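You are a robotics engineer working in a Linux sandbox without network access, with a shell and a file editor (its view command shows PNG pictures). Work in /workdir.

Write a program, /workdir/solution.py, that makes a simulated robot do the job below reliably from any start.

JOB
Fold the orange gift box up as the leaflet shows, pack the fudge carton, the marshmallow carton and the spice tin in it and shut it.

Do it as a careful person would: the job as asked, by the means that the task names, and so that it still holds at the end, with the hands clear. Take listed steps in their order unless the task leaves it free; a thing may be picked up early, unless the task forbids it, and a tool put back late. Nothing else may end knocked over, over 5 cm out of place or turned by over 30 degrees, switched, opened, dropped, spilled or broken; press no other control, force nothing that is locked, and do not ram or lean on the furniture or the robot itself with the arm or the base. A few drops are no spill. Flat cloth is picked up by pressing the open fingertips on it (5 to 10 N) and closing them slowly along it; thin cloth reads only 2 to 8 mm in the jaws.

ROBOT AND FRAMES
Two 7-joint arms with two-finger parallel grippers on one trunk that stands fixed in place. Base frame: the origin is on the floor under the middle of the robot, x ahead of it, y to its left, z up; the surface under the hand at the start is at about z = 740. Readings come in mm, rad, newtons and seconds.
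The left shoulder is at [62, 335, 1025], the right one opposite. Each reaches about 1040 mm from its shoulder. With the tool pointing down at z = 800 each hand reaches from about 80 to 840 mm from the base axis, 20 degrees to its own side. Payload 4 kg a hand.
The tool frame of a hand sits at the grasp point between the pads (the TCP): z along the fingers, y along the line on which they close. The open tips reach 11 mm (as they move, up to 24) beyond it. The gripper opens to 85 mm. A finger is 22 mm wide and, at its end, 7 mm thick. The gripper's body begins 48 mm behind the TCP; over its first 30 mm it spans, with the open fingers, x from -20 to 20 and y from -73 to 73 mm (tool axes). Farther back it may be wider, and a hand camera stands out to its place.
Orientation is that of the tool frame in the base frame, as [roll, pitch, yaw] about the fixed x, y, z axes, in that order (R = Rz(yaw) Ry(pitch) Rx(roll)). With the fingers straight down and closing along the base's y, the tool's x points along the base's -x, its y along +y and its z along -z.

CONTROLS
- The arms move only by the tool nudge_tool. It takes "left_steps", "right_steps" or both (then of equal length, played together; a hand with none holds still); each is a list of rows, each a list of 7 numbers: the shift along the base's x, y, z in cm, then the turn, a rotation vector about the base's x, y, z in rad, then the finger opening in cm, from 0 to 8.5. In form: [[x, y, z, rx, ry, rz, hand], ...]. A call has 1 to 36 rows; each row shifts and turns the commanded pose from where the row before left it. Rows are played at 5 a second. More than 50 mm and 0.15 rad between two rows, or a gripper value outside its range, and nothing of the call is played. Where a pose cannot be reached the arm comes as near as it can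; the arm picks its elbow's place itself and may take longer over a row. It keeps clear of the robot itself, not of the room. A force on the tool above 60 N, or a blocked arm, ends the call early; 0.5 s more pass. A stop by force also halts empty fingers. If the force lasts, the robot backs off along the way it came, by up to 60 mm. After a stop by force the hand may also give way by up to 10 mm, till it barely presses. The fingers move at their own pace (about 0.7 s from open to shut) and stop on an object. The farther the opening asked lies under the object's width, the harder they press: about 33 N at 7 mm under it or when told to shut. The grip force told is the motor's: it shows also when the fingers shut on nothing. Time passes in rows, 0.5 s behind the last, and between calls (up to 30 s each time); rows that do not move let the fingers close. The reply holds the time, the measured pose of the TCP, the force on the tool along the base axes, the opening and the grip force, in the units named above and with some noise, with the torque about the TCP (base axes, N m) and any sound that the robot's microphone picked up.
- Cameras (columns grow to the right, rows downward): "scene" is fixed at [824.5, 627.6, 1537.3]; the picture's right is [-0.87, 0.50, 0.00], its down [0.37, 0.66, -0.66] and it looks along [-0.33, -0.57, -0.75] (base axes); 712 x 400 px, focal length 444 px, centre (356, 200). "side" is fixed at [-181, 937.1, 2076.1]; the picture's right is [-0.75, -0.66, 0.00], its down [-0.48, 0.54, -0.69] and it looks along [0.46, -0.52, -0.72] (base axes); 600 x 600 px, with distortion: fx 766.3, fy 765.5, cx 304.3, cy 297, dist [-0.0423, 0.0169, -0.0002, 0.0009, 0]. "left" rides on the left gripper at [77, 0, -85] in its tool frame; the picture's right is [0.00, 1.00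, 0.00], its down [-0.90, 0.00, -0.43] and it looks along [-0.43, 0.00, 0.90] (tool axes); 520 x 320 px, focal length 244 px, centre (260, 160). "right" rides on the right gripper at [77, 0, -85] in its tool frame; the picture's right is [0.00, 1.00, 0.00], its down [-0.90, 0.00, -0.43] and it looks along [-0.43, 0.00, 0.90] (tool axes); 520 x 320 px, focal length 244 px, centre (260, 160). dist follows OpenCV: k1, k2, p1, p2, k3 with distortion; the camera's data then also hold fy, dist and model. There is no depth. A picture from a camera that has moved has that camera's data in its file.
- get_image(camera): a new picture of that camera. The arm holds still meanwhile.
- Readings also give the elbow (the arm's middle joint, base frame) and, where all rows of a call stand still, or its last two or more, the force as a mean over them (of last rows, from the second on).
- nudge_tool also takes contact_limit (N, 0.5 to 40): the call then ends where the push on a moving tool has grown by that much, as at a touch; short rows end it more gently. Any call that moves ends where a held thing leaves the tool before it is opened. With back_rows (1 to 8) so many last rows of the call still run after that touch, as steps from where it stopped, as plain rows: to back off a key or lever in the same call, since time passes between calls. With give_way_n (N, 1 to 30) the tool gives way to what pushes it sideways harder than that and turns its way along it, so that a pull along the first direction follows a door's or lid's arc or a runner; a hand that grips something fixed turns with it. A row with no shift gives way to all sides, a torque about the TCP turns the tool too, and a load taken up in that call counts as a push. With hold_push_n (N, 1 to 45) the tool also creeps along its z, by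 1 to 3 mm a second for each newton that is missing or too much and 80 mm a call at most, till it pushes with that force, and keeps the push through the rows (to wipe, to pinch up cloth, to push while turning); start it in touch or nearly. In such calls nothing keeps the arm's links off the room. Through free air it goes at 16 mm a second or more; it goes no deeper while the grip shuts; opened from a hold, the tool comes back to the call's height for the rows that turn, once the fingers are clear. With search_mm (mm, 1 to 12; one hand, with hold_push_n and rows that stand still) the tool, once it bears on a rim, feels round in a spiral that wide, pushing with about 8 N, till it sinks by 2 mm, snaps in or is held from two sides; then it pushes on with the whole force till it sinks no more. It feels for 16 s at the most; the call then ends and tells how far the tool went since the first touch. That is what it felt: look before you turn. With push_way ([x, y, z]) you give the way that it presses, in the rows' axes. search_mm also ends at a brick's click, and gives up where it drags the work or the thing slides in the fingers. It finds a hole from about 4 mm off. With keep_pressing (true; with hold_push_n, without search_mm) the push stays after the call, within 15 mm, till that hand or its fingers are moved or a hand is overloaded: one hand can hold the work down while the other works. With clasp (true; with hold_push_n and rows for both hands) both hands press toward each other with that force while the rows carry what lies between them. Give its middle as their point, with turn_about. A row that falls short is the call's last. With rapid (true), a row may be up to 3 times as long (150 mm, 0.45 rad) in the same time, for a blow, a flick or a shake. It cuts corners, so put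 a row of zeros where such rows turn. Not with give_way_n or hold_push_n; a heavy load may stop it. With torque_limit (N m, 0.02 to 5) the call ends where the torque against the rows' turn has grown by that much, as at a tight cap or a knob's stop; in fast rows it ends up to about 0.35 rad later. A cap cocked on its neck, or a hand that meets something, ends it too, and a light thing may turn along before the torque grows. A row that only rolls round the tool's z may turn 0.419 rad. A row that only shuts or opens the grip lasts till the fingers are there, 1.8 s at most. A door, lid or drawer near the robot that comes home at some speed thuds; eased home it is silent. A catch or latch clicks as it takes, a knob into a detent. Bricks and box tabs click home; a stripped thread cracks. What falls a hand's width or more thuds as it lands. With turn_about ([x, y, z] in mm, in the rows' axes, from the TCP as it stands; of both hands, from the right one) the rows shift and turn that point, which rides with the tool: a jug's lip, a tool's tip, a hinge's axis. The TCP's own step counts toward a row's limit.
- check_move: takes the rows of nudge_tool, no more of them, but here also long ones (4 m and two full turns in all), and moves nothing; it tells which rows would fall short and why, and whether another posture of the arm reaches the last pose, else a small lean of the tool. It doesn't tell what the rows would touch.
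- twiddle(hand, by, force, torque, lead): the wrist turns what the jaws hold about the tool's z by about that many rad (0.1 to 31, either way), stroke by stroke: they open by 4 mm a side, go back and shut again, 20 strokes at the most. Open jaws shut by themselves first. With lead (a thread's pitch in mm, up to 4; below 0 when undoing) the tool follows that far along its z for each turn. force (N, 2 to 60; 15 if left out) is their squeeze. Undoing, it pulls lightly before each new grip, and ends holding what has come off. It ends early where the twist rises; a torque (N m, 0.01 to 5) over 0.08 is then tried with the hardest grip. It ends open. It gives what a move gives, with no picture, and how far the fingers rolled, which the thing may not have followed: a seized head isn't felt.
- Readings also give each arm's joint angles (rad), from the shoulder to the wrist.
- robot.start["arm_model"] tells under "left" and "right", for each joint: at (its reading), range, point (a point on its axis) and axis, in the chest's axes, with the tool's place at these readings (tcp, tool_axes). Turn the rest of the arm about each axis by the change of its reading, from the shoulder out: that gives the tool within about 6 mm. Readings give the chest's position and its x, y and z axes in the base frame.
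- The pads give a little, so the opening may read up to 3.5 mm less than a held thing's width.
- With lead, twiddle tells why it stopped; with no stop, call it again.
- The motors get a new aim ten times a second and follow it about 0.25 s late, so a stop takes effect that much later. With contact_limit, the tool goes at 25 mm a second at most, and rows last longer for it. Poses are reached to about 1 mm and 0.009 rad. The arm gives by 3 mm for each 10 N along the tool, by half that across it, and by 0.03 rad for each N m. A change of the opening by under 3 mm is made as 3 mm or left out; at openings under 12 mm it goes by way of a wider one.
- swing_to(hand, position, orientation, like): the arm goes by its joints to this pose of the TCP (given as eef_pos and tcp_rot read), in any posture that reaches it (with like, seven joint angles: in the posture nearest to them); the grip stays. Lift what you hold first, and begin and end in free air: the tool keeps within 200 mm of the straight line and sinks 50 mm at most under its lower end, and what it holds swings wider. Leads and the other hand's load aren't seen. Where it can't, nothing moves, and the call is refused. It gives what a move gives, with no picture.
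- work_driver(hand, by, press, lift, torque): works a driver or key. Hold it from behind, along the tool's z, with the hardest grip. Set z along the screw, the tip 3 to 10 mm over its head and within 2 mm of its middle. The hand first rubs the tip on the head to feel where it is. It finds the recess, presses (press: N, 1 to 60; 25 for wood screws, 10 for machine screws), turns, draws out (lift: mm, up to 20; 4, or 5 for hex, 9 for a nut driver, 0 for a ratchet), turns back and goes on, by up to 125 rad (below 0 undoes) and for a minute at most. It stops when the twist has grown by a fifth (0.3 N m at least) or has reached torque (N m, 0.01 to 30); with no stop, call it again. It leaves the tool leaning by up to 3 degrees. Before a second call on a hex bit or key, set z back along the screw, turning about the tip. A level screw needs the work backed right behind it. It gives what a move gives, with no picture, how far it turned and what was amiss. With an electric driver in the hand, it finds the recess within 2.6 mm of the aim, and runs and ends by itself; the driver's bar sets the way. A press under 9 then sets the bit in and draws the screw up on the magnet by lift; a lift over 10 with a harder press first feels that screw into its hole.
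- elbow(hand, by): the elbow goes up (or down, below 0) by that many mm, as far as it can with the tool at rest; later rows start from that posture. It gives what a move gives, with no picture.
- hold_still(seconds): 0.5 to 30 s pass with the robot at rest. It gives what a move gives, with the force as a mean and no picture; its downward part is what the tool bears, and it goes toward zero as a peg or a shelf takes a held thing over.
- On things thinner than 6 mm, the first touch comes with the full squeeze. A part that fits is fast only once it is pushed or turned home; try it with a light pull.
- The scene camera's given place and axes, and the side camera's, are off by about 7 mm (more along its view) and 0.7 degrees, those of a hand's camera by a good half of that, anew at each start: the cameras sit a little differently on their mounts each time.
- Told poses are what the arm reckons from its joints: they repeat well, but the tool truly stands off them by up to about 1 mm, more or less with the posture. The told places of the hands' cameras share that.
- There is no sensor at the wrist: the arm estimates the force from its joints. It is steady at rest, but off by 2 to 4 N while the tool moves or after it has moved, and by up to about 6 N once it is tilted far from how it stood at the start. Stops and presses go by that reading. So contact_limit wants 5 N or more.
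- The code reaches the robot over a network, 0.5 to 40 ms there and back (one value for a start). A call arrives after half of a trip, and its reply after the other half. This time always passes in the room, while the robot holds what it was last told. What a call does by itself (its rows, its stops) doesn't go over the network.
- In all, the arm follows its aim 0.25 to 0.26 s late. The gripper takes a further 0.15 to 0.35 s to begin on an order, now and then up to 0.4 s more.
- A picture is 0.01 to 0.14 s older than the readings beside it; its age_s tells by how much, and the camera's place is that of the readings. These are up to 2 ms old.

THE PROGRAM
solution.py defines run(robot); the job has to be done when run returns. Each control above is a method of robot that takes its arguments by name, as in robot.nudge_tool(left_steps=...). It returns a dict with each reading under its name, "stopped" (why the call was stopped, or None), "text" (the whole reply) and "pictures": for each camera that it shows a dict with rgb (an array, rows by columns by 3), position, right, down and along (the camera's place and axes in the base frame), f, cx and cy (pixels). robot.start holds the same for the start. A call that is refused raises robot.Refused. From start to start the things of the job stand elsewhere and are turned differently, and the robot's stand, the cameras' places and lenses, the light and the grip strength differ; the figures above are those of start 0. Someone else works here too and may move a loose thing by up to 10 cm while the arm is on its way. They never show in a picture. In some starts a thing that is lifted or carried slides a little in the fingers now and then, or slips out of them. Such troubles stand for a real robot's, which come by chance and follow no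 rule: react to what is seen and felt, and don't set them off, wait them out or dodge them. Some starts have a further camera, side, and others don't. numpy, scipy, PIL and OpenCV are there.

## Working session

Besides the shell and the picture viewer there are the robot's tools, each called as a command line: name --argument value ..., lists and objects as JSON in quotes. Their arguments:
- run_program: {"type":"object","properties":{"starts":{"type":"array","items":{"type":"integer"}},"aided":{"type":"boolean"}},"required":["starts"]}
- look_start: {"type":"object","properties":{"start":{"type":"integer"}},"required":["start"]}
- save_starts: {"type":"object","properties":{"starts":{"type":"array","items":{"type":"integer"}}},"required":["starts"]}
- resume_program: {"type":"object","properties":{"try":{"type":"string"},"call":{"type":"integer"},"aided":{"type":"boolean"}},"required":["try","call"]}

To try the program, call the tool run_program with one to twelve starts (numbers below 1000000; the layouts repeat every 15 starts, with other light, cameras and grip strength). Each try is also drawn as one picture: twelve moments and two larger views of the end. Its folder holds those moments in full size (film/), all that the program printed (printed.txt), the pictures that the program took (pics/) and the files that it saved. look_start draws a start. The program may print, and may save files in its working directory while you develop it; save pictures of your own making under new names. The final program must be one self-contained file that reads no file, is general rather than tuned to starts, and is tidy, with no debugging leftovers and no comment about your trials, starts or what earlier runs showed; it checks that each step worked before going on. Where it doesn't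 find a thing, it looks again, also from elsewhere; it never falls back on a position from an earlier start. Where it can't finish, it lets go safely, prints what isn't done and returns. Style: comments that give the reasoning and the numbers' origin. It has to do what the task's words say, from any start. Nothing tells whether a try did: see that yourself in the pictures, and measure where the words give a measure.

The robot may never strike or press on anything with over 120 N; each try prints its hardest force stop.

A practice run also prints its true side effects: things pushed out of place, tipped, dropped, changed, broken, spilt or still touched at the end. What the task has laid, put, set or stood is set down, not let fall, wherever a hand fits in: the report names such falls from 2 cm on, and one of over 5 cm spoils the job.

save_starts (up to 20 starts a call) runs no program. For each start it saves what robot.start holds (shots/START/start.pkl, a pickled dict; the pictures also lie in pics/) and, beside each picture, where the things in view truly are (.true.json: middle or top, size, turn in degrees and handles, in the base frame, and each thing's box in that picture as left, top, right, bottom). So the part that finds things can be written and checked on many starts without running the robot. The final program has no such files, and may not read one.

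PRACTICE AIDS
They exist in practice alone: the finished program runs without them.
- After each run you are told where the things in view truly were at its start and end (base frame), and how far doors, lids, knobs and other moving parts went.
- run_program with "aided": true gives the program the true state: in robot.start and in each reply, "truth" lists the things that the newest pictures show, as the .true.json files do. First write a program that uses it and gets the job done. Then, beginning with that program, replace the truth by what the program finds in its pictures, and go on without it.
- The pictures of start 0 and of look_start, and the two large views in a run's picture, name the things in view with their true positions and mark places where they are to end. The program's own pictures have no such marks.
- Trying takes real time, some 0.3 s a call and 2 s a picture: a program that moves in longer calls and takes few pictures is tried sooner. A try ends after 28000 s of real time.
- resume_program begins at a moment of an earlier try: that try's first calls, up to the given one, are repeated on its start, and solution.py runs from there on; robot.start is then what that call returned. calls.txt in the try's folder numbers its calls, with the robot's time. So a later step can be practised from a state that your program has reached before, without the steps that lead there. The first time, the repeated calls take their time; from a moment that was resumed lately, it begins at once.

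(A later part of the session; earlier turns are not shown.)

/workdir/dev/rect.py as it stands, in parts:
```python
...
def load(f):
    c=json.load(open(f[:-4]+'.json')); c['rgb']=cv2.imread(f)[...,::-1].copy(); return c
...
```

View /tmp/a.png

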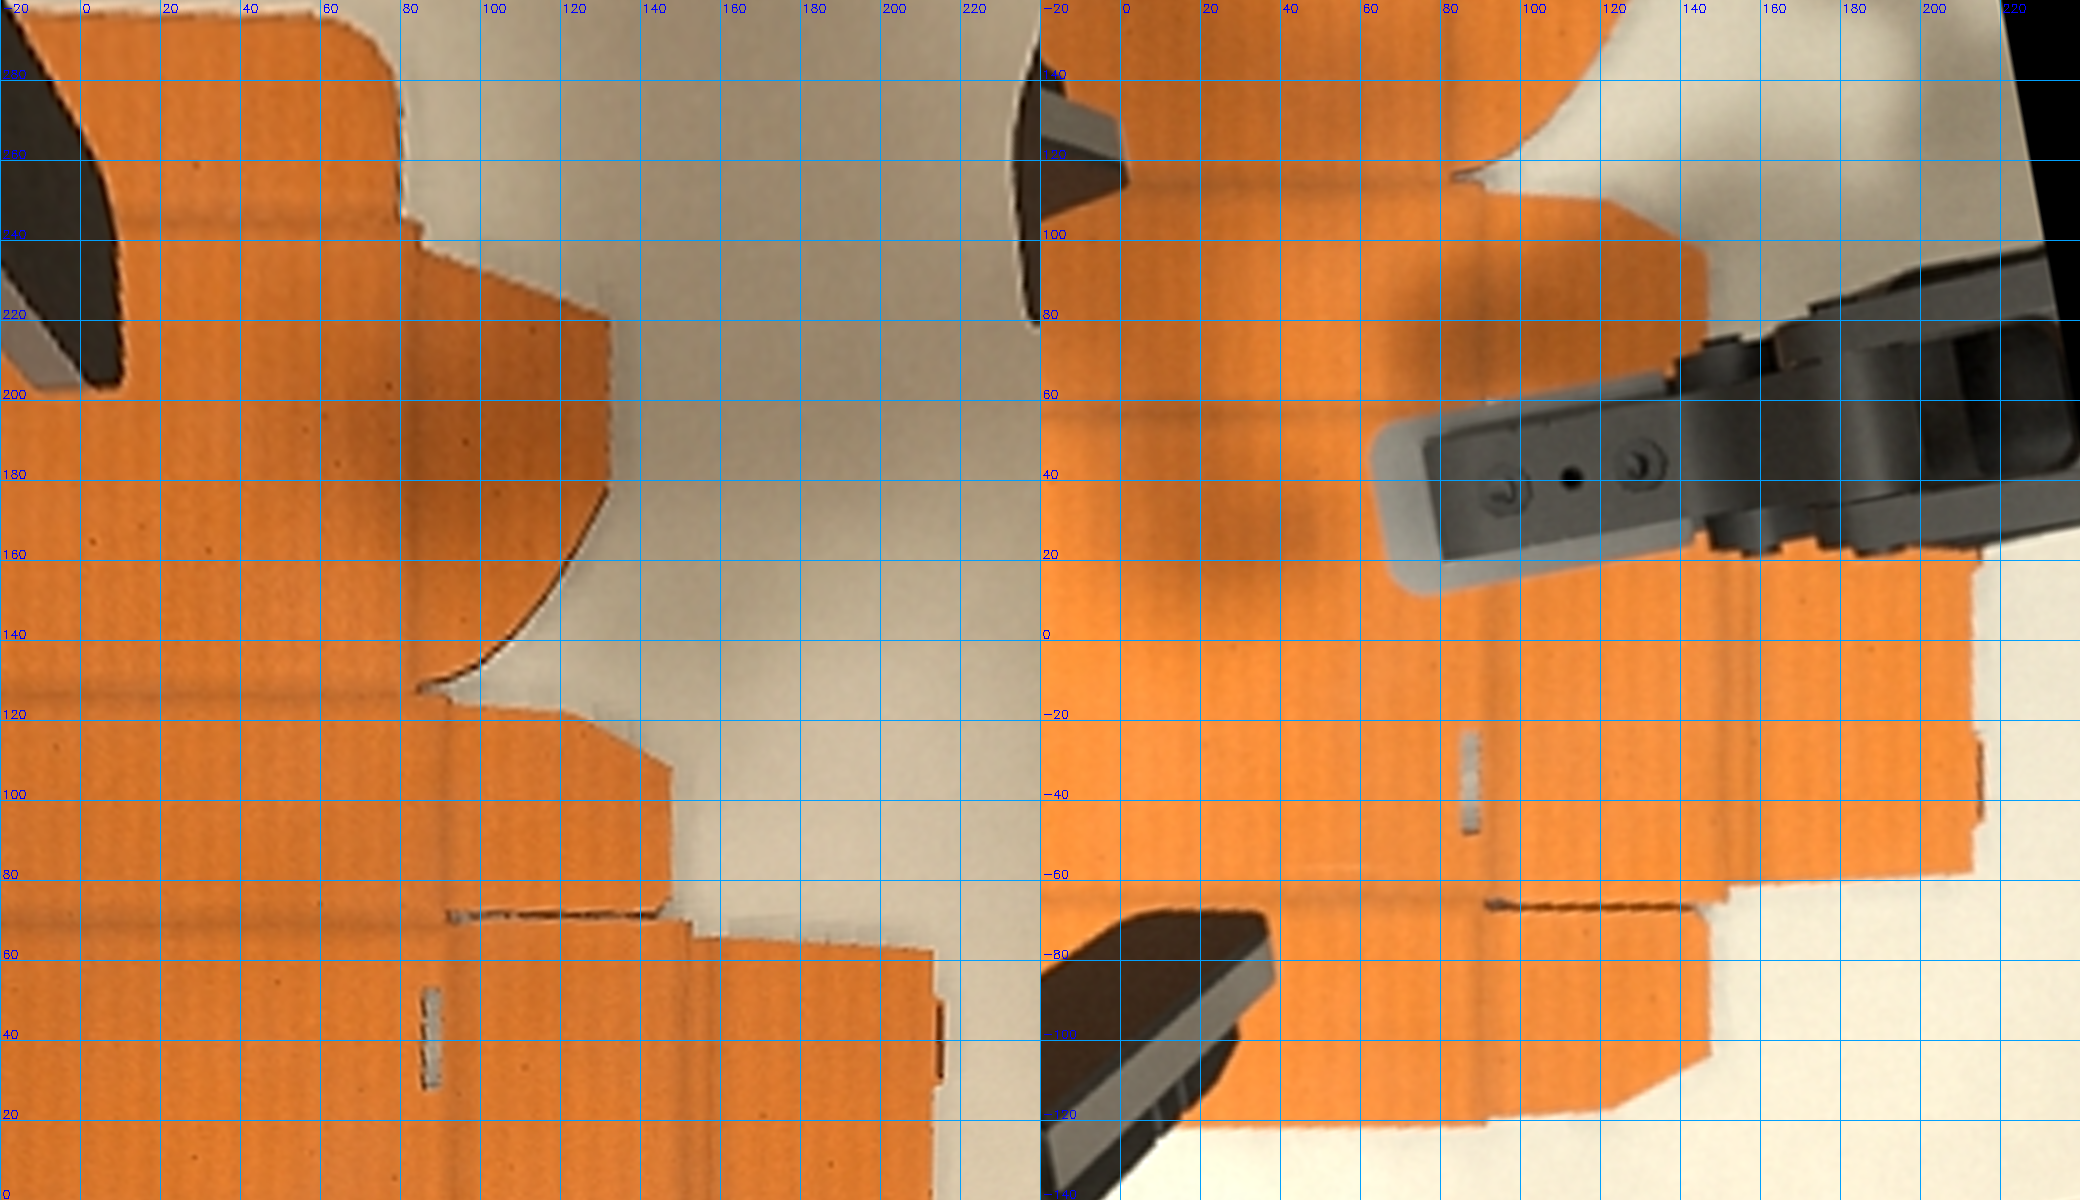

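```bash
cd /workdir; ls; cat dev/lib.py; ls dev runs
```

```text
dev
pics
runs
shots
solution.py
start0
import time, math, pickle
import numpy as np
import cv2
from scipy.spatial.transform import Rotation as Rot
np.set_printoptions(precision=1, suppress=True, linewidth=200)
def unit(v):
    v=np.asarray(v,float); return v/np.linalg.norm(v)
def frame(z,y):
    z=unit(z); y=np.asarray(y,float); y=unit(y-z*(y@z)); return np.column_stack([np.cross(y,z),y,z])
def rot(axis,deg): return Rot.from_rotvec(unit(axis)*np.radians(deg)).as_matrix()
class Rig:
    def __init__(s,robot):
        s.r=robot; s.last=robot.start; s.cmd={}; s.truth={}
        s.note(robot.start)
        for h in ('left','right'):
            s.sync(h); s.cmd[h][2]=s.last[h+'_opening']
    def note(s,rep):
        if 'left_eef_pos' in rep: s.last=rep
        if rep.get('truth'):
            t=rep['truth']; t=t['things'] if isinstance(t,dict) else t
            for x in t: s.truth[x['name'].replace('orange gift box ','')]=x
        return rep
    def pose(s,h):
        return np.array(s.last[h+'_eef_pos'],float), Rot.from_euler('xyz',s.last[h+'_tcp_rot']).as_matrix()
    def force(s,h): return np.array(s.last[h+'_force'])
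    def sync(s,h):
        p,R=s.pose(h); s.cmd[h]=[p,R,s.cmd[h][2] if h in s.cmd else 85.]
    def go(s,step=45.,turn=0.14,**kw):
        """kw: left/right = list of (p,R,open) waypoints (None keeps)"""
        paths={h:kw.pop(h) for h in ('left','right') if h in kw}
        paths={h:(w if isinstance(w,list) else [w]) for h,w in paths.items()}
        n=max(len(w) for w in paths.values())
        rows={h:[] for h in paths}; cur={h:list(s.cmd[h]) for h in paths}; st={h:[] for h in paths}
        for i in range(n):
            tg={}; m=1
            for h,w in paths.items():
                t=w[min(i,len(w)-1)]; t=[c if a is None else a for a,c in zip(t,cur[h])]; t[0]=np.asarray(t[0],float)
                rv=Rot.from_matrix(t[1]@cur[h][1].T).as_rotvec(); tg[h]=(t,rv)
                m=max(m,math.ceil(np.linalg.norm(t[0]-cur[h][0])/step-1e-6),math.ceil(np.linalg.norm(rv)/turn-1e-6))
            for h,(t,rv) in tg.items():
                for k in range(m):
                    o=cur[h][2]+(t[2]-cur[h][2])*(k+1)/m
                    rows[h].append([*map(float,(t[0]-cur[h][0])/m/10),*map(float,rv/m),float(min(8.5,max(0,o/10)))])
                    st[h].append([cur[h][0]+(t[0]-cur[h][0])*(k+1)/m,Rot.from_rotvec(rv*(k+1)/m).as_matrix()@cur[h][1],o])
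                cur[h]=t
        N=len(next(iter(rows.values())))
        for a in range(0,N,36):
            rep=s.note(s.r.nudge_tool(**{h+'_steps':r[a:a+36] for h,r in rows.items()},**kw))
            if odd(rep): print('  TEXT',odd(rep))
            if rep['stopped']:
                print('  STOPPED',rep['stopped'])
                for h in paths: s.sync(h)
                return rep
            for h in paths: s.cmd[h]=st[h][min(a+36,N)-1]
        if 'hold_push_n' in kw or 'give_way_n' in kw:
            for h in paths: s.sync(h)
        return rep
    def pic(s,cam):
        rep=s.note(s.r.get_image(camera=cam)); return rep['pictures'][cam]
    def show(s,tag=''):
        o=f"{tag} t={s.last['t']:.1f}"
        for h in ('left','right'):
            p,R=s.pose(h)
            o+=f" | {h[0]} {p} err {p-s.cmd[h][0]} F {s.force(h)} o {s.last[h+'_opening']}"
        print(o)
    def angles(s):
        print('   ',{''.join(w[0] for w in k.split()):v['now'] for k,v in s.truth.items() if 'now' in v}, s.truth['orange gift box']['centre'], s.truth['orange gift box']['yaw'], s.truth['orange gift box']['tilt'])
    def boxframe(s):
        b=s.truth['orange gift box']; c=np.array(b['centre'],float); c[2]=740
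        return c, rot([0,0,1],b['yaw'])
DOWN=frame([0,0,-1],[0,1,0])
class Arm:
    def __init__(s,start,h):
        m=start['arm_model'][h]; s.h=h
        C=np.array(start['chest axes'],float).T; c=np.array(start['chest position'],float)
        s.q0=np.array(m['at']); s.rng=np.array(m['range'])
        s.pt=np.array(m['point'])@C.T+c; s.ax=np.array([unit(C@a) for a in np.array(m['axis'])])
        s.p0=C@np.array(m['tcp'])+c; s.R0=C@np.array(m['tool_axes']).T
    def fk(s,q):
        Rs=Rot.from_rotvec(s.ax*(q-s.q0)[:,None]).as_matrix()
        R=np.eye(3); t=np.zeros(3); P=[];A=[]
        for Ri,pt,ax in zip(Rs,s.pt,s.ax):
            P.append(R@pt+t);A.append(R@ax)
            t=t+R@(pt-Ri@pt); R=R@Ri
        return R@s.p0+t,R@s.R0,np.array(P),np.array(A)
    def ik(s,p,R,q,pref=None,it=80):
        q=np.array(q,float)
        for i in range(it):
            pp,RR,P,A=s.fk(q)
            e=np.r_[(p-pp)/300,Rot.from_matrix(R@RR.T).as_rotvec()]
            J=np.vstack([np.cross(A,pp-P).T/300,A.T])
            Ji=J.T@np.linalg.inv(J@J.T+1e-3*np.eye(6))
            d=Ji@e
            if pref is not None and i<it-15: d+=0.3*(np.eye(7)-Ji@J)@(pref-q)*np.array([0,0,1,0,0,0,0]).sum() 
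            q=np.clip(q+d/max(1,np.abs(d).max()/.3),s.rng[:,0]+.03,s.rng[:,1]-.03)
        return q,np.linalg.norm(e[:3])*300,np.linalg.norm(e[3:])
def swing(g,h,p,R,like=None):
    sg=1 if h=='left' else -1
    if like is None:
        a=Arm(g.r.start,h); q0=np.array([-0.2 if h=='right' else 0.2,.5,0,1.5,0,1.2,0]); 
        like,e,_=a.ik(np.array(p,float),R,q0)
        print('swing',h,like.round(2).tolist(),round(e,1))
    rep=g.note(g.r.swing_to(hand=h,position=[float(x) for x in p],orientation=[float(x) for x in Rot.from_matrix(R).as_euler('xyz')],like=[float(x) for x in like]))
    g.cmd[h][:2]=[np.array(p,float),R]
    return rep
def odd(rep):
    return [l for l in rep['text'].split('\n') if not any(l.startswith(k) for k in ('t:','left_','right_','chest','left joints','right joints'))]
def tool(az,lean=0,lean_az=0):
    """tool x at azimuth az; body leans by `lean` toward azimuth lean_az"""
    R=rot([0,0,1],az+180)@DOWN
    a=np.radians(lean_az); return rot([-np.sin(a),np.cos(a),0],lean)@R
CAM_P=np.array([77,0,-85.]); CAM_R=np.array([[0,1,0],[-0.9026,0,-0.4303],[-0.4303,0,0.9026]]).T
def campose(eye,target,down):
    al=unit(np.asarray(target,float)-eye); d=np.asarray(down,float); d=unit(d-al*(d@al))
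    R=np.column_stack([np.cross(d,al),d,al])@CAM_R.T
    return np.asarray(eye,float)-R@CAM_P,R
def tiplen(o): 
    # four-bar: link 57 mm
    return 24-(math.sqrt(57**2-6**2)-math.sqrt(57**2-(o/2-6)**2))
dev:
e1.py
e10.py
e2.py
e3.py
e4.py
e5.py
e6.py
e7.py
e8.py
e9.py
lib.py
mont.py
rect.py

runs:
002_start4
003_start0
004_start0
005_start0
006_start0
007_start0
008_start0
009_start0
010_start0
011_start0
012_start0
```

View /workdir/start0/pics/000_scene.png

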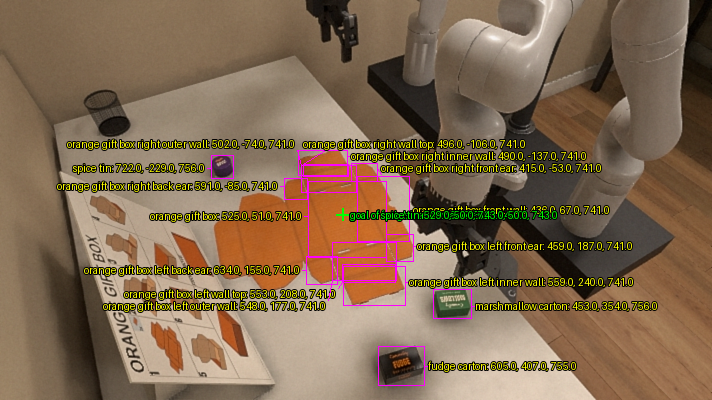

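```bash
cd /workdir; cat dev/e8.py; echo ------; cat dev/e9.py; echo ------; cat dev/e10.py; ls runs/012_start0 runs/012_start0/*/ ; cat dev/rect.py dev/mont.py; ls shots/4 shots/4/pics pics
```

```text
def run(robot):
    g=Rig(robot)
    c,B=g.boxframe(); U,V,Z=B.T; az=np.degrees(np.arctan2(V[1],V[0]))
    W=lambda u,v,z: c+B@np.array([u,v,z],float)
    def ang(): b=g.truth['orange gift box']; return g.truth['front wall']['now'], b['centre'],b['yaw'],b['tilt']
    RL=tool(az+90,35,az+45); tl=lambda p: p-RL[:,2]*24
    g.go(left=[(tl(W(-40,10,20)),RL,0),(tl(W(20,10,20)),RL,0),(tl(W(20,10,8)),RL,0)]); g.go(left=(tl(W(22,4,-6)),RL,0),step=4); g.show()
    RR=tool(az-90,3,az+180); sg=np.sign(RR[:,1]@-V); off=np.array([0,sg*42.5,11.])
    def at(v,z,lean=3,u=40):
        R=tool(az-90,lean,az+180); return (W(u,v,z)-R@off,R,85)
    def sh(t):
        p,R=g.pose('right'); print(' ',t,'tip',B.T@(p+R@off-c),'F',B.T@g.force('right'),'FL',B.T@g.force('left'),ang())
    for pre,lean in ((7,3),(10,3),(10,12)):
        c,_=g.boxframe()
        g.go(right=[(g.cmd['right'][0]+[0,0,20],None,None),at(-128,20),at(-124,6)])
        g.go(right=[at(-123,-1.5),at(-120,-1.5),at(-119.3+pre/2,-1.5),at(-119.3+pre,-1.5)]); sh(f'pre {pre}')
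        L=57.8
        f=lambda a,l: at(-61.5+pre-L*np.cos(np.radians(a)),L*np.sin(np.radians(a))+pre*0,l)
        g.go(right=[f(4,3),f(10,lean)]); sh('10')
        g.go(right=[f(15,lean),f(22,lean)]); sh('22')
        g.go(right=at(-130,21,lean)); sh('released')
        if ang()[0]>8: break
    else: return
    g.go(right=[at(-130,5,30)]); sh('low')
    for a in (30,45,60,75,90,105,120,135):
        r=np.radians(a); L=45
        f=lambda a,lean: at(-61.5-L*np.cos(np.radians(a))-1.5*np.sin(np.radians(a)),1.5+L*np.sin(np.radians(a))-1.5*np.cos(np.radians(a)),lean)
        a0=max(ang()[0]-8,8)
        g.go(right=[f(x,35) for x in np.linspace(a0,a,6)]); sh(f'push {a}')
        g.go(right=[f(x,35) for x in np.linspace(a,max(a-50,8),4)]); sh('   back')
    g.note(robot.hold_still(seconds=5)); sh('5s')
    g.note(robot.hold_still(seconds=10)); sh('15s'); g.pic('scene')
------
def run(robot):
    g=Rig(robot)
    c,B=g.boxframe(); U,V,Z=B.T; az=np.degrees(np.arctan2(V[1],V[0]))
    W=lambda u,v,z: c+B@np.array([u,v,z],float)
    def ang(): b=g.truth['orange gift box']; return g.truth['front wall']['now'], b['centre']
    RL=tool(az+90,35,az+45); tl=lambda p: p-RL[:,2]*24
    g.go(left=[(tl(W(-40,10,20)),RL,0),(tl(W(20,25,20)),RL,0),(tl(W(20,25,8)),RL,0)]); g.go(left=(tl(W(22,19,-6)),RL,0),step=4)
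    RR=tool(az-90,3,az+180); sg=np.sign(RR[:,1]@-V); off=np.array([0,sg*42.5,11.])
    def at(v,z,lean=3,u=40):
        R=tool(az-90,lean,az+180); return (W(u,v,z)-R@off,R,85)
    def sh(t):
        p,R=g.pose('right'); print(' ',t,'tip',B.T@(p+R@off-c),'F',B.T@g.force('right'),ang())
    for pre,lean in ((10,3),(10,3),(10,8),(10,8)):
        c,_=g.boxframe()
        g.go(right=[(g.cmd['right'][0]+[0,0,20],None,None),at(-128,20),at(-124,6)])
        g.go(right=[at(-123,-1.5),at(-120,-1.5),at(-119.3+pre/2,-1.5),at(-119.3+pre,-1.5)]); sh(f'pre {pre}')
        L=57.8
        f=lambda a,l: at(-61.5+pre-L*np.cos(np.radians(a)),L*np.sin(np.radians(a))-max(0,a-15)/10,l)
        g.go(right=[f(4,3),f(10,lean),f(15,lean),f(22,lean),f(30,lean)]); sh('30')
        if ang()[0]>20: g.go(right=[f(38,lean),f(45,lean)]); sh('45')
        g.go(right=at(-130,30,lean)); sh('released')
        if ang()[0]>12: break
    else: return
    g.go(right=[at(-130,5,30)]); sh('low')
    for a in (60,75,90,105,120,135,150):
        r=np.radians(a); L=47
        f=lambda a,lean: at(-61.5-L*np.cos(np.radians(a))-1.5*np.sin(np.radians(a)),1.5+L*np.sin(np.radians(a))-1.5*np.cos(np.radians(a)),lean)
        a0=max(ang()[0]-8,8)
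        g.go(right=[f(x,35) for x in np.linspace(a0,a,6)]); sh(f'push {a}')
        g.go(right=[f(x,35) for x in np.linspace(a,max(a-70,8),4)]); sh('   back')
        if ang()[0]<10: return
        if a==105:
            g.note(robot.hold_still(seconds=4)); sh('4s')
            g.go(right=[f(x,35) for x in np.linspace(50,a,6)]); sh(f'push again {a}')
            g.note(robot.hold_still(seconds=4)); sh('4s')
            g.go(right=[f(x,35) for x in np.linspace(a,max(a-70,8),4)]); sh('   back')
    g.note(robot.hold_still(seconds=8)); sh('8s'); g.pic('scene')
------
def run(robot):
    g=Rig(robot)
    c,B=g.boxframe(); U,V,Z=B.T; az=np.degrees(np.arctan2(V[1],V[0]))
    W=lambda u,v,z: c+B@np.array([u,v,z],float)
    def ang(): b=g.truth['orange gift box']; return g.truth['front wall']['now'],g.truth['right front ear']['now'], b['centre']
    RR=tool(az-90,3,az+180); sg=np.sign(RR[:,1]@-V); off=np.array([0,sg*42.5,11.])
    def at(v,z,lean=3,u=40):
        R=tool(az-90,lean,az+180); return (W(u,v,z)-R@off,R,85)
    def sh(t):
        p,R=g.pose('right'); print(' ',t,'tip',B.T@(p+R@off-c),'F',B.T@g.force('right'),ang())
    L=47
    f=lambda a,lean=35: at(-61.5-L*np.cos(np.radians(a))-1.5*np.sin(np.radians(a)),1.5+L*np.sin(np.radians(a))-1.5*np.cos(np.radians(a)),lean)
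    g.go(right=[f(65),f(50)]); sh('free')
    for T in (2,3,5,10,20):
        g.go(right=[f(x) for x in np.linspace(55,138,5)]); sh(f'push')
        g.note(robot.hold_still(seconds=T)); sh(f'{T}s')
        g.go(right=[f(x) for x in np.linspace(138,55,4)]); sh('   back')
    g.note(robot.hold_still(seconds=8)); sh('8s')
    # ear
    R=tool(az-90,15,az-90); off=np.array([0,0,24.])
    def e(a,r=42,z=30):
        a=np.radians(a); n=11
        return (W(95+r*np.cos(a)+n*np.sin(a),-61.5+r*np.sin(a)-n*np.cos(a),z)-R@off,R,0)
    g.go(right=[at(-120,80,20,120),(W(137,-95,70)-R@off,R,0),e(-25)]); sh('ear')
    for a,T in ((90,0),(135,0),(135,3),(160,3),(160,8)):
        g.go(right=[e(x) for x in np.linspace(0,a,9)]); sh(f'ear {a}')
        if T: g.note(robot.hold_still(seconds=T))
        g.go(right=[e(x) for x in np.linspace(a,0,6)]); sh('   back')
    g.pic('scene'); g.pic('right')
runs/012_start0:
calls.txt
film
film.png
pics
printed.txt
solution.py

runs/012_start0/film/:
00_34s.png
01_45s.png
02_57s.png
03_64s.png
04_77s.png
05_87s.png
06_101s.png
07_138s.png
08_157s.png
09_165s.png
10_185s.png
11_187s.png

runs/012_start0/pics/:
105_scene.json
105_scene.png
106_right.json
106_right.png
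import numpy as np, cv2, pickle, json
def project(cam,P):
    d=np.asarray(P,float)-np.asarray(cam['position'])
    z=d@np.asarray(cam['along']); x=d@np.asarray(cam['right'])/z; y=d@np.asarray(cam['down'])/z
    if 'dist' in cam:
        k1,k2,p1,p2,k3=cam['dist']; r=x*x+y*y; k=1+r*(k1+r*(k2+r*k3))
        x,y=x*k+2*p1*x*y+p2*(r+2*x*x), y*k+p1*(r+2*y*y)+2*p2*x*y
    return np.stack([cam['cx']+cam['f']*x,cam['cy']+cam.get('fy',cam['f'])*y],-1),z
def rectify(cam,P):
    uv,z=project(cam,P); uv[z<1]=-1e4
    return cv2.remap(cam['rgb'],uv[...,0].astype(np.float32)-.5,uv[...,1].astype(np.float32)-.5,cv2.INTER_CUBIC)
def load(f):
    c=json.load(open(f[:-4]+'.json')); c['rgb']=cv2.imread(f)[...,::-1].copy(); return c
if __name__=='__main__':
    ims=[]
    for s in range(15):
        c=load(f'shots/{s}/pics/000_side.png')
        X,Y=np.meshgrid(np.arange(1250,250,-3.),np.arange(800,-800,-3.),indexing='ij')
        im=rectify(c,np.stack([X,Y,740+0*X],-1))
        for x in range(300,1300,100): cv2.line(im,(0,int((1250-x)/3)),(im.shape[1] if x==500 else 15,int((1250-x)/3)),(0,255,255),1)
        cv2.line(im,(267,0),(267,400),(0,255,255),1)
        cv2.putText(im,str(s),(20,30),0,1,(0,255,0),2); ims.append(im)
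    W=np.vstack([np.hstack(ims[i:i+3]) for i in range(0,15,3)])
    cv2.imwrite('/tmp/a.png',W[...,::-1])
import sys
from PIL import Image, ImageDraw
# usage: mont.py out cols scale files...
out,cols,sc=sys.argv[1],int(sys.argv[2]),float(sys.argv[3]); fs=sys.argv[4:]
ims=[Image.open(f).convert('RGB') for f in fs]
ims=[i.resize((int(i.width*sc),int(i.height*sc)),Image.LANCZOS) for i in ims]
w=max(i.width for i in ims);h=max(i.height for i in ims)
W=Image.new('RGB',(w*cols,h*((len(ims)+cols-1)//cols)))
for k,(i,f) in enumerate(zip(ims,fs)):
    ImageDraw.Draw(i).text((3,3),f.split('/')[-1],fill=(0,255,255)); W.paste(i,((k%cols)*w,(k//cols)*h))
W.save(out)
pics:

shots/4:
pics
start.pkl

shots/4/pics:
000_left.json
000_left.png
000_left.true.json
000_right.json
000_right.png
000_right.true.json
000_scene.json
000_scene.png
000_scene.true.json
000_side.json
000_side.png
000_side.true.json
```

```bash
cd /workdir; python -c "
import json,glob
f=sorted(glob.glob('shots/4/pics/*scene.true.json'))[0]
d=json.load(open(f))
for x in (d['things'] if isinstance(d,dict) else d): print(x)
"; cat runs/012_start0/printed.txt | head -60
```

```text
{'name': 'orange gift box', 'centre': [591.0, -22.0, 741.0], 'size': [196.0, 123.0, 3.0], 'yaw': -95.0, 'tilt': 0, 'foot_top_z': [740.0, 743.0], 'box': [347, 209, 410, 279]}
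{'name': 'fudge carton', 'centre': [772.0, 188.0, 755.0], 'size': [70.0, 42.0, 30.0], 'yaw': 84.0, 'tilt': 0, 'foot_top_z': [740.0, 770.0], 'box': [275, 281, 305, 317]}
{'name': 'orange gift box inside', 'top': [595.0, -22.0, 743.0], 'size': [152.0, 96.0], 'yaw': -95.0}
{'name': 'marshmallow carton', 'centre': [680.0, 263.0, 756.0], 'size': [60.0, 42.0, 32.0], 'yaw': -137.0, 'tilt': 0, 'foot_top_z': [740.0, 772.0], 'box': [303, 320, 337, 355]}
{'name': 'spice tin', 'centre': [566.0, -516.0, 756.0], 'size': [49.0, 49.0, 32.0], 'yaw': 52.0, 'tilt': 0, 'foot_top_z': [740.0, 772.0], 'box': [403, 116, 418, 132]}
{'name': 'orange gift box right inner wall', 'centre': [576.0, -213.0, 741.0], 'handles': [[574.0, -233.0, 741.0]], 'moves': 'turns', 'axis': [-1.0, 0.08, 0.0], 'pivot': [578.0, -184.0, 741.0], 'now': 0.0, 'shut_open': [90.0, 0.0], 'box': [374, 180, 416, 201]}
{'name': 'orange gift box right front ear', 'centre': [492.0, -136.0, 741.0], 'handles': [[495.0, -159.0, 741.0]], 'moves': 'turns', 'axis': [-1.0, 0.08, 0.0], 'pivot': [493.0, -109.0, 741.0], 'now': -0.0, 'shut_open': [90.0, 0.0], 'box': [411, 205, 430, 224]}
{'name': 'orange gift box right wall top', 'centre': [578.0, -181.0, 741.0], 'moves': 'turns', 'axis': [-1.0, 0.08, 0.0], 'pivot': [579.0, -178.0, 741.0], 'now': 0.0, 'shut_open': [90.0, 0.0], 'box': [374, 193, 413, 203]}
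{'name': 'orange gift box right outer wall', 'centre': [581.0, -149.0, 741.0], 'moves': 'turns', 'axis': [-1.0, 0.08, 0.0], 'pivot': [583.0, -120.0, 741.0], 'now': 0.0, 'shut_open': [90.0, 0.0], 'box': [368, 194, 414, 219]}
{'name': 'orange gift box right back ear', 'centre': [670.0, -151.0, 741.0], 'handles': [[665.0, -173.0, 741.0]], 'moves': 'turns', 'axis': [-1.0, 0.08, 0.0], 'pivot': [675.0, -124.0, 741.0], 'now': 0.0, 'shut_open': [90.0, 0.0], 'box': [349, 193, 371, 210]}
{'name': 'orange gift box left front ear', 'centre': [512.0, 107.0, 741.0], 'handles': [[518.0, 129.0, 741.0]], 'moves': 'turns', 'axis': [1.0, -0.08, 0.0], 'pivot': [508.0, 80.0, 741.0], 'now': -0.0, 'shut_open': [90.0, 0.0], 'box': [391, 278, 417, 303]}
{'name': 'orange gift box front wall', 'centre': [501.0, -14.0, 741.0], 'moves': 'turns', 'axis': [0.08, 1.0, 0.0], 'pivot': [530.0, -17.0, 741.0], 'now': 0.0, 'shut_open': [90.0, 0.0], 'box': [395, 220, 430, 285]}
{'name': 'orange gift box left inner wall', 'centre': [607.0, 169.0, 741.0], 'handles': [[609.0, 190.0, 741.0]], 'moves': 'turns', 'axis': [1.0, -0.08, 0.0], 'pivot': [605.0, 141.0, 741.0], 'now': 0.0, 'shut_open': [90.0, 0.0], 'box': [335, 290, 388, 324]}
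{'name': 'orange gift box left wall top', 'centre': [604.0, 138.0, 741.0], 'moves': 'turns', 'axis': [1.0, -0.08, 0.0], 'pivot': [604.0, 134.0, 741.0], 'now': 0.0, 'shut_open': [90.0, 0.0], 'box': [341, 287, 388, 302]}
{'name': 'orange gift box left outer wall', 'centre': [602.0, 105.0, 741.0], 'moves': 'turns', 'axis': [1.0, -0.08, 0.0], 'pivot': [599.0, 76.0, 741.0], 'now': 0.0, 'shut_open': [90.0, 0.0], 'box': [340, 267, 395, 301]}
{'name': 'orange gift box back wall', 'centre': [682.0, -29.0, 741.0], 'moves': 'turns', 'axis': [-0.08, -1.0, 0.0], 'pivot': [653.0, -27.0, 741.0], 'now': -0.0, 'shut_open': [90.0, 0.0], 'box': [326, 206, 367, 266]}
  free tip [ 40.4 -93.   37.5] F [-0.1 -0.4  1.2] (70.5, -0.3, [526.0, 50.0, 741.0])
  push tip [ 39.8 -28.6  35.5] F [ 1.2 -4.4  3.3] (134.6, -0.7, [526.0, 50.0, 741.0])
  2s tip [ 39.8 -28.6  35.6] F [ 1.3 -4.3  3.3] (134.6, -0.8, [526.0, 50.0, 741.0])
     back tip [ 40.3 -89.7  39.7] F [-0.2 -0.8  1.4] (75.4, -0.8, [526.0, 50.0, 741.0])
  push tip [ 39.5 -28.6  35.1] F [-0.1 -3.8  2.9] (134.9, -1.3, [526.0, 50.0, 741.0])
  3s tip [ 39.7 -28.7  35.1] F [-0.1 -3.7  2.8] (134.9, -1.4, [526.0, 49.0, 741.0])
     back tip [ 39.7 -89.8  39.5] F [-1.1 -0.8  1.1] (77.4, -1.4, [526.0, 49.0, 741.0])
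  push tip [ 39.4 -28.6  35. ] F [ 0.7 -4.4  2.8] (134.8, -1.4, [526.0, 49.0, 741.0])
  5s tip [ 39.4 -28.7  35.1] F [-0.1 -2.8  3.1] (134.6, -1.4, [526.0, 49.0, 741.0])
     back tip [ 40.3 -90.1  39.8] F [ 0.3  0.4 -0.2] (77.8, -1.4, [526.0, 49.0, 741.0])
  push tip [ 39.3 -28.8  35.2] F [-0.8 -3.8  4.2] (134.8, -1.4, [526.0, 49.0, 741.0])
  10s tip [ 39.3 -28.7  35.1] F [-1.  -3.6  4.3] (134.9, -1.4, [526.0, 49.0, 741.0])
     back tip [ 39.5 -90.2  39.3] F [-1.3  0.1 -0.4] (78.0, -1.4, [526.0, 49.0, 741.0])
  push tip [ 39.5 -29.   34.8] F [-0.2 -3.8  4.6] (134.8, -1.4, [526.0, 49.0, 741.0])
  20s tip [ 39.8 -29.1  34.8] F [-1.  -3.1  4.8] (134.5, -1.4, [526.0, 49.0, 741.0])
     back tip [ 40.2 -90.4  38.9] F [-0.3  0.1  0.7] (78.1, -1.4, [526.0, 49.0, 741.0])
  8s tip [ 39.8 -90.4  38.9] F [-0.5 -0.3  0.9] (78.0, -1.4, [526.0, 49.0, 741.0])
  ear tip [128.2 -89.8  30.4] F [-0.1 -0.6 -0.9] (78.0, -1.4, [526.0, 49.0, 741.0])
  ear 90 tip [106.1 -19.9  30.4] F [ 2.1 -1.6  1.4] (89.2, 92.7, [526.0, 49.0, 741.0])
     back tip [137.9 -72.6  29.7] F [0.  0.5 0.9] (78.1, 45.3, [526.0, 49.0, 741.0])
  ear 135 tip [ 73.  -24.7  30.1] F [0.8 0.3 1.5] (76.3, 133.2, [526.0, 49.0, 741.0])
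     back tip [136.5 -72.4  29.5] F [-0.5  0.   0.9] (75.0, 66.9, [526.0, 49.0, 741.0])
  ear 135 tip [ 72.9 -23.6  29.2] F [0.3 1.1 1.2] (74.7, 131.9, [526.0, 49.0, 741.0])
     back tip [137.  -72.2  30. ] F [-0.1  0.7 -0.3] (73.7, 75.1, [526.0, 49.0, 741.0])
  ear 160 tip [ 59.7 -36.5  29.9] F [0.  0.5 0.8] (70.5, 149.9, [526.0, 49.0, 741.0])
     back tip [137.9 -72.4  30. ] F [-1.3  0.3  0.4] (69.9, 86.3, [526.0, 49.0, 741.0])
  ear 160 tip [ 59.7 -36.4  29.5] F [-0.2  1.1  0.9] (68.6, 149.2, [526.0, 49.0, 741.0])
     back tip [138.  -72.2  29.5] F [-0.9  0.6  0.3] (68.6, 88.7, [526.0, 49.0, 741.0])
```

View /workdir/runs/012_start0/film.png

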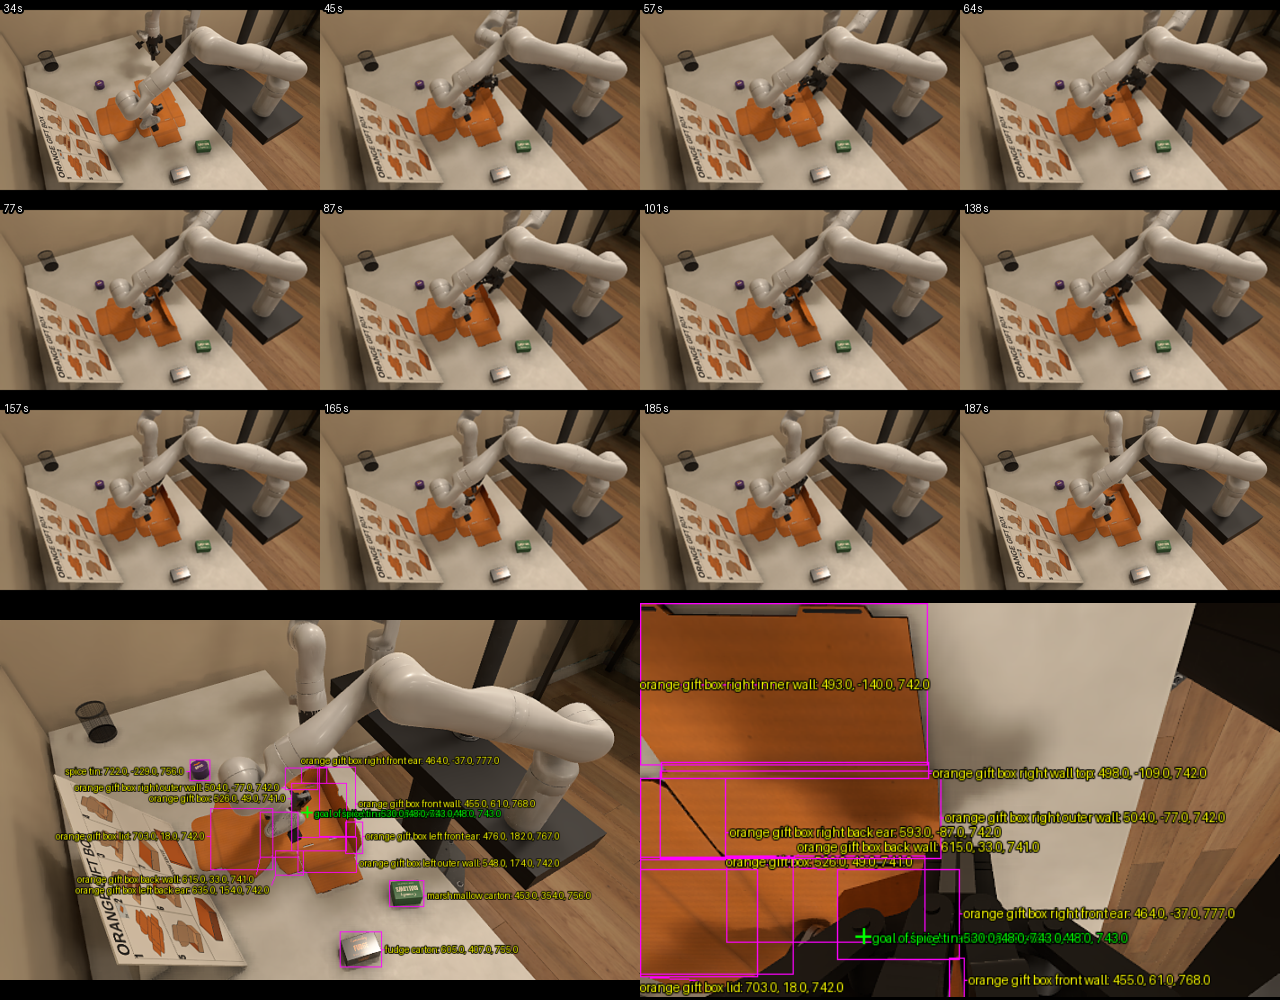

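```bash
cd /workdir; python dev/mont.py /tmp/a.png 2 1.2 shots/4/pics/000_scene.png shots/4/pics/000_side.png shots/4/pics/000_left.png shots/4/pics/000_right.png
```

```text
(no output)
```

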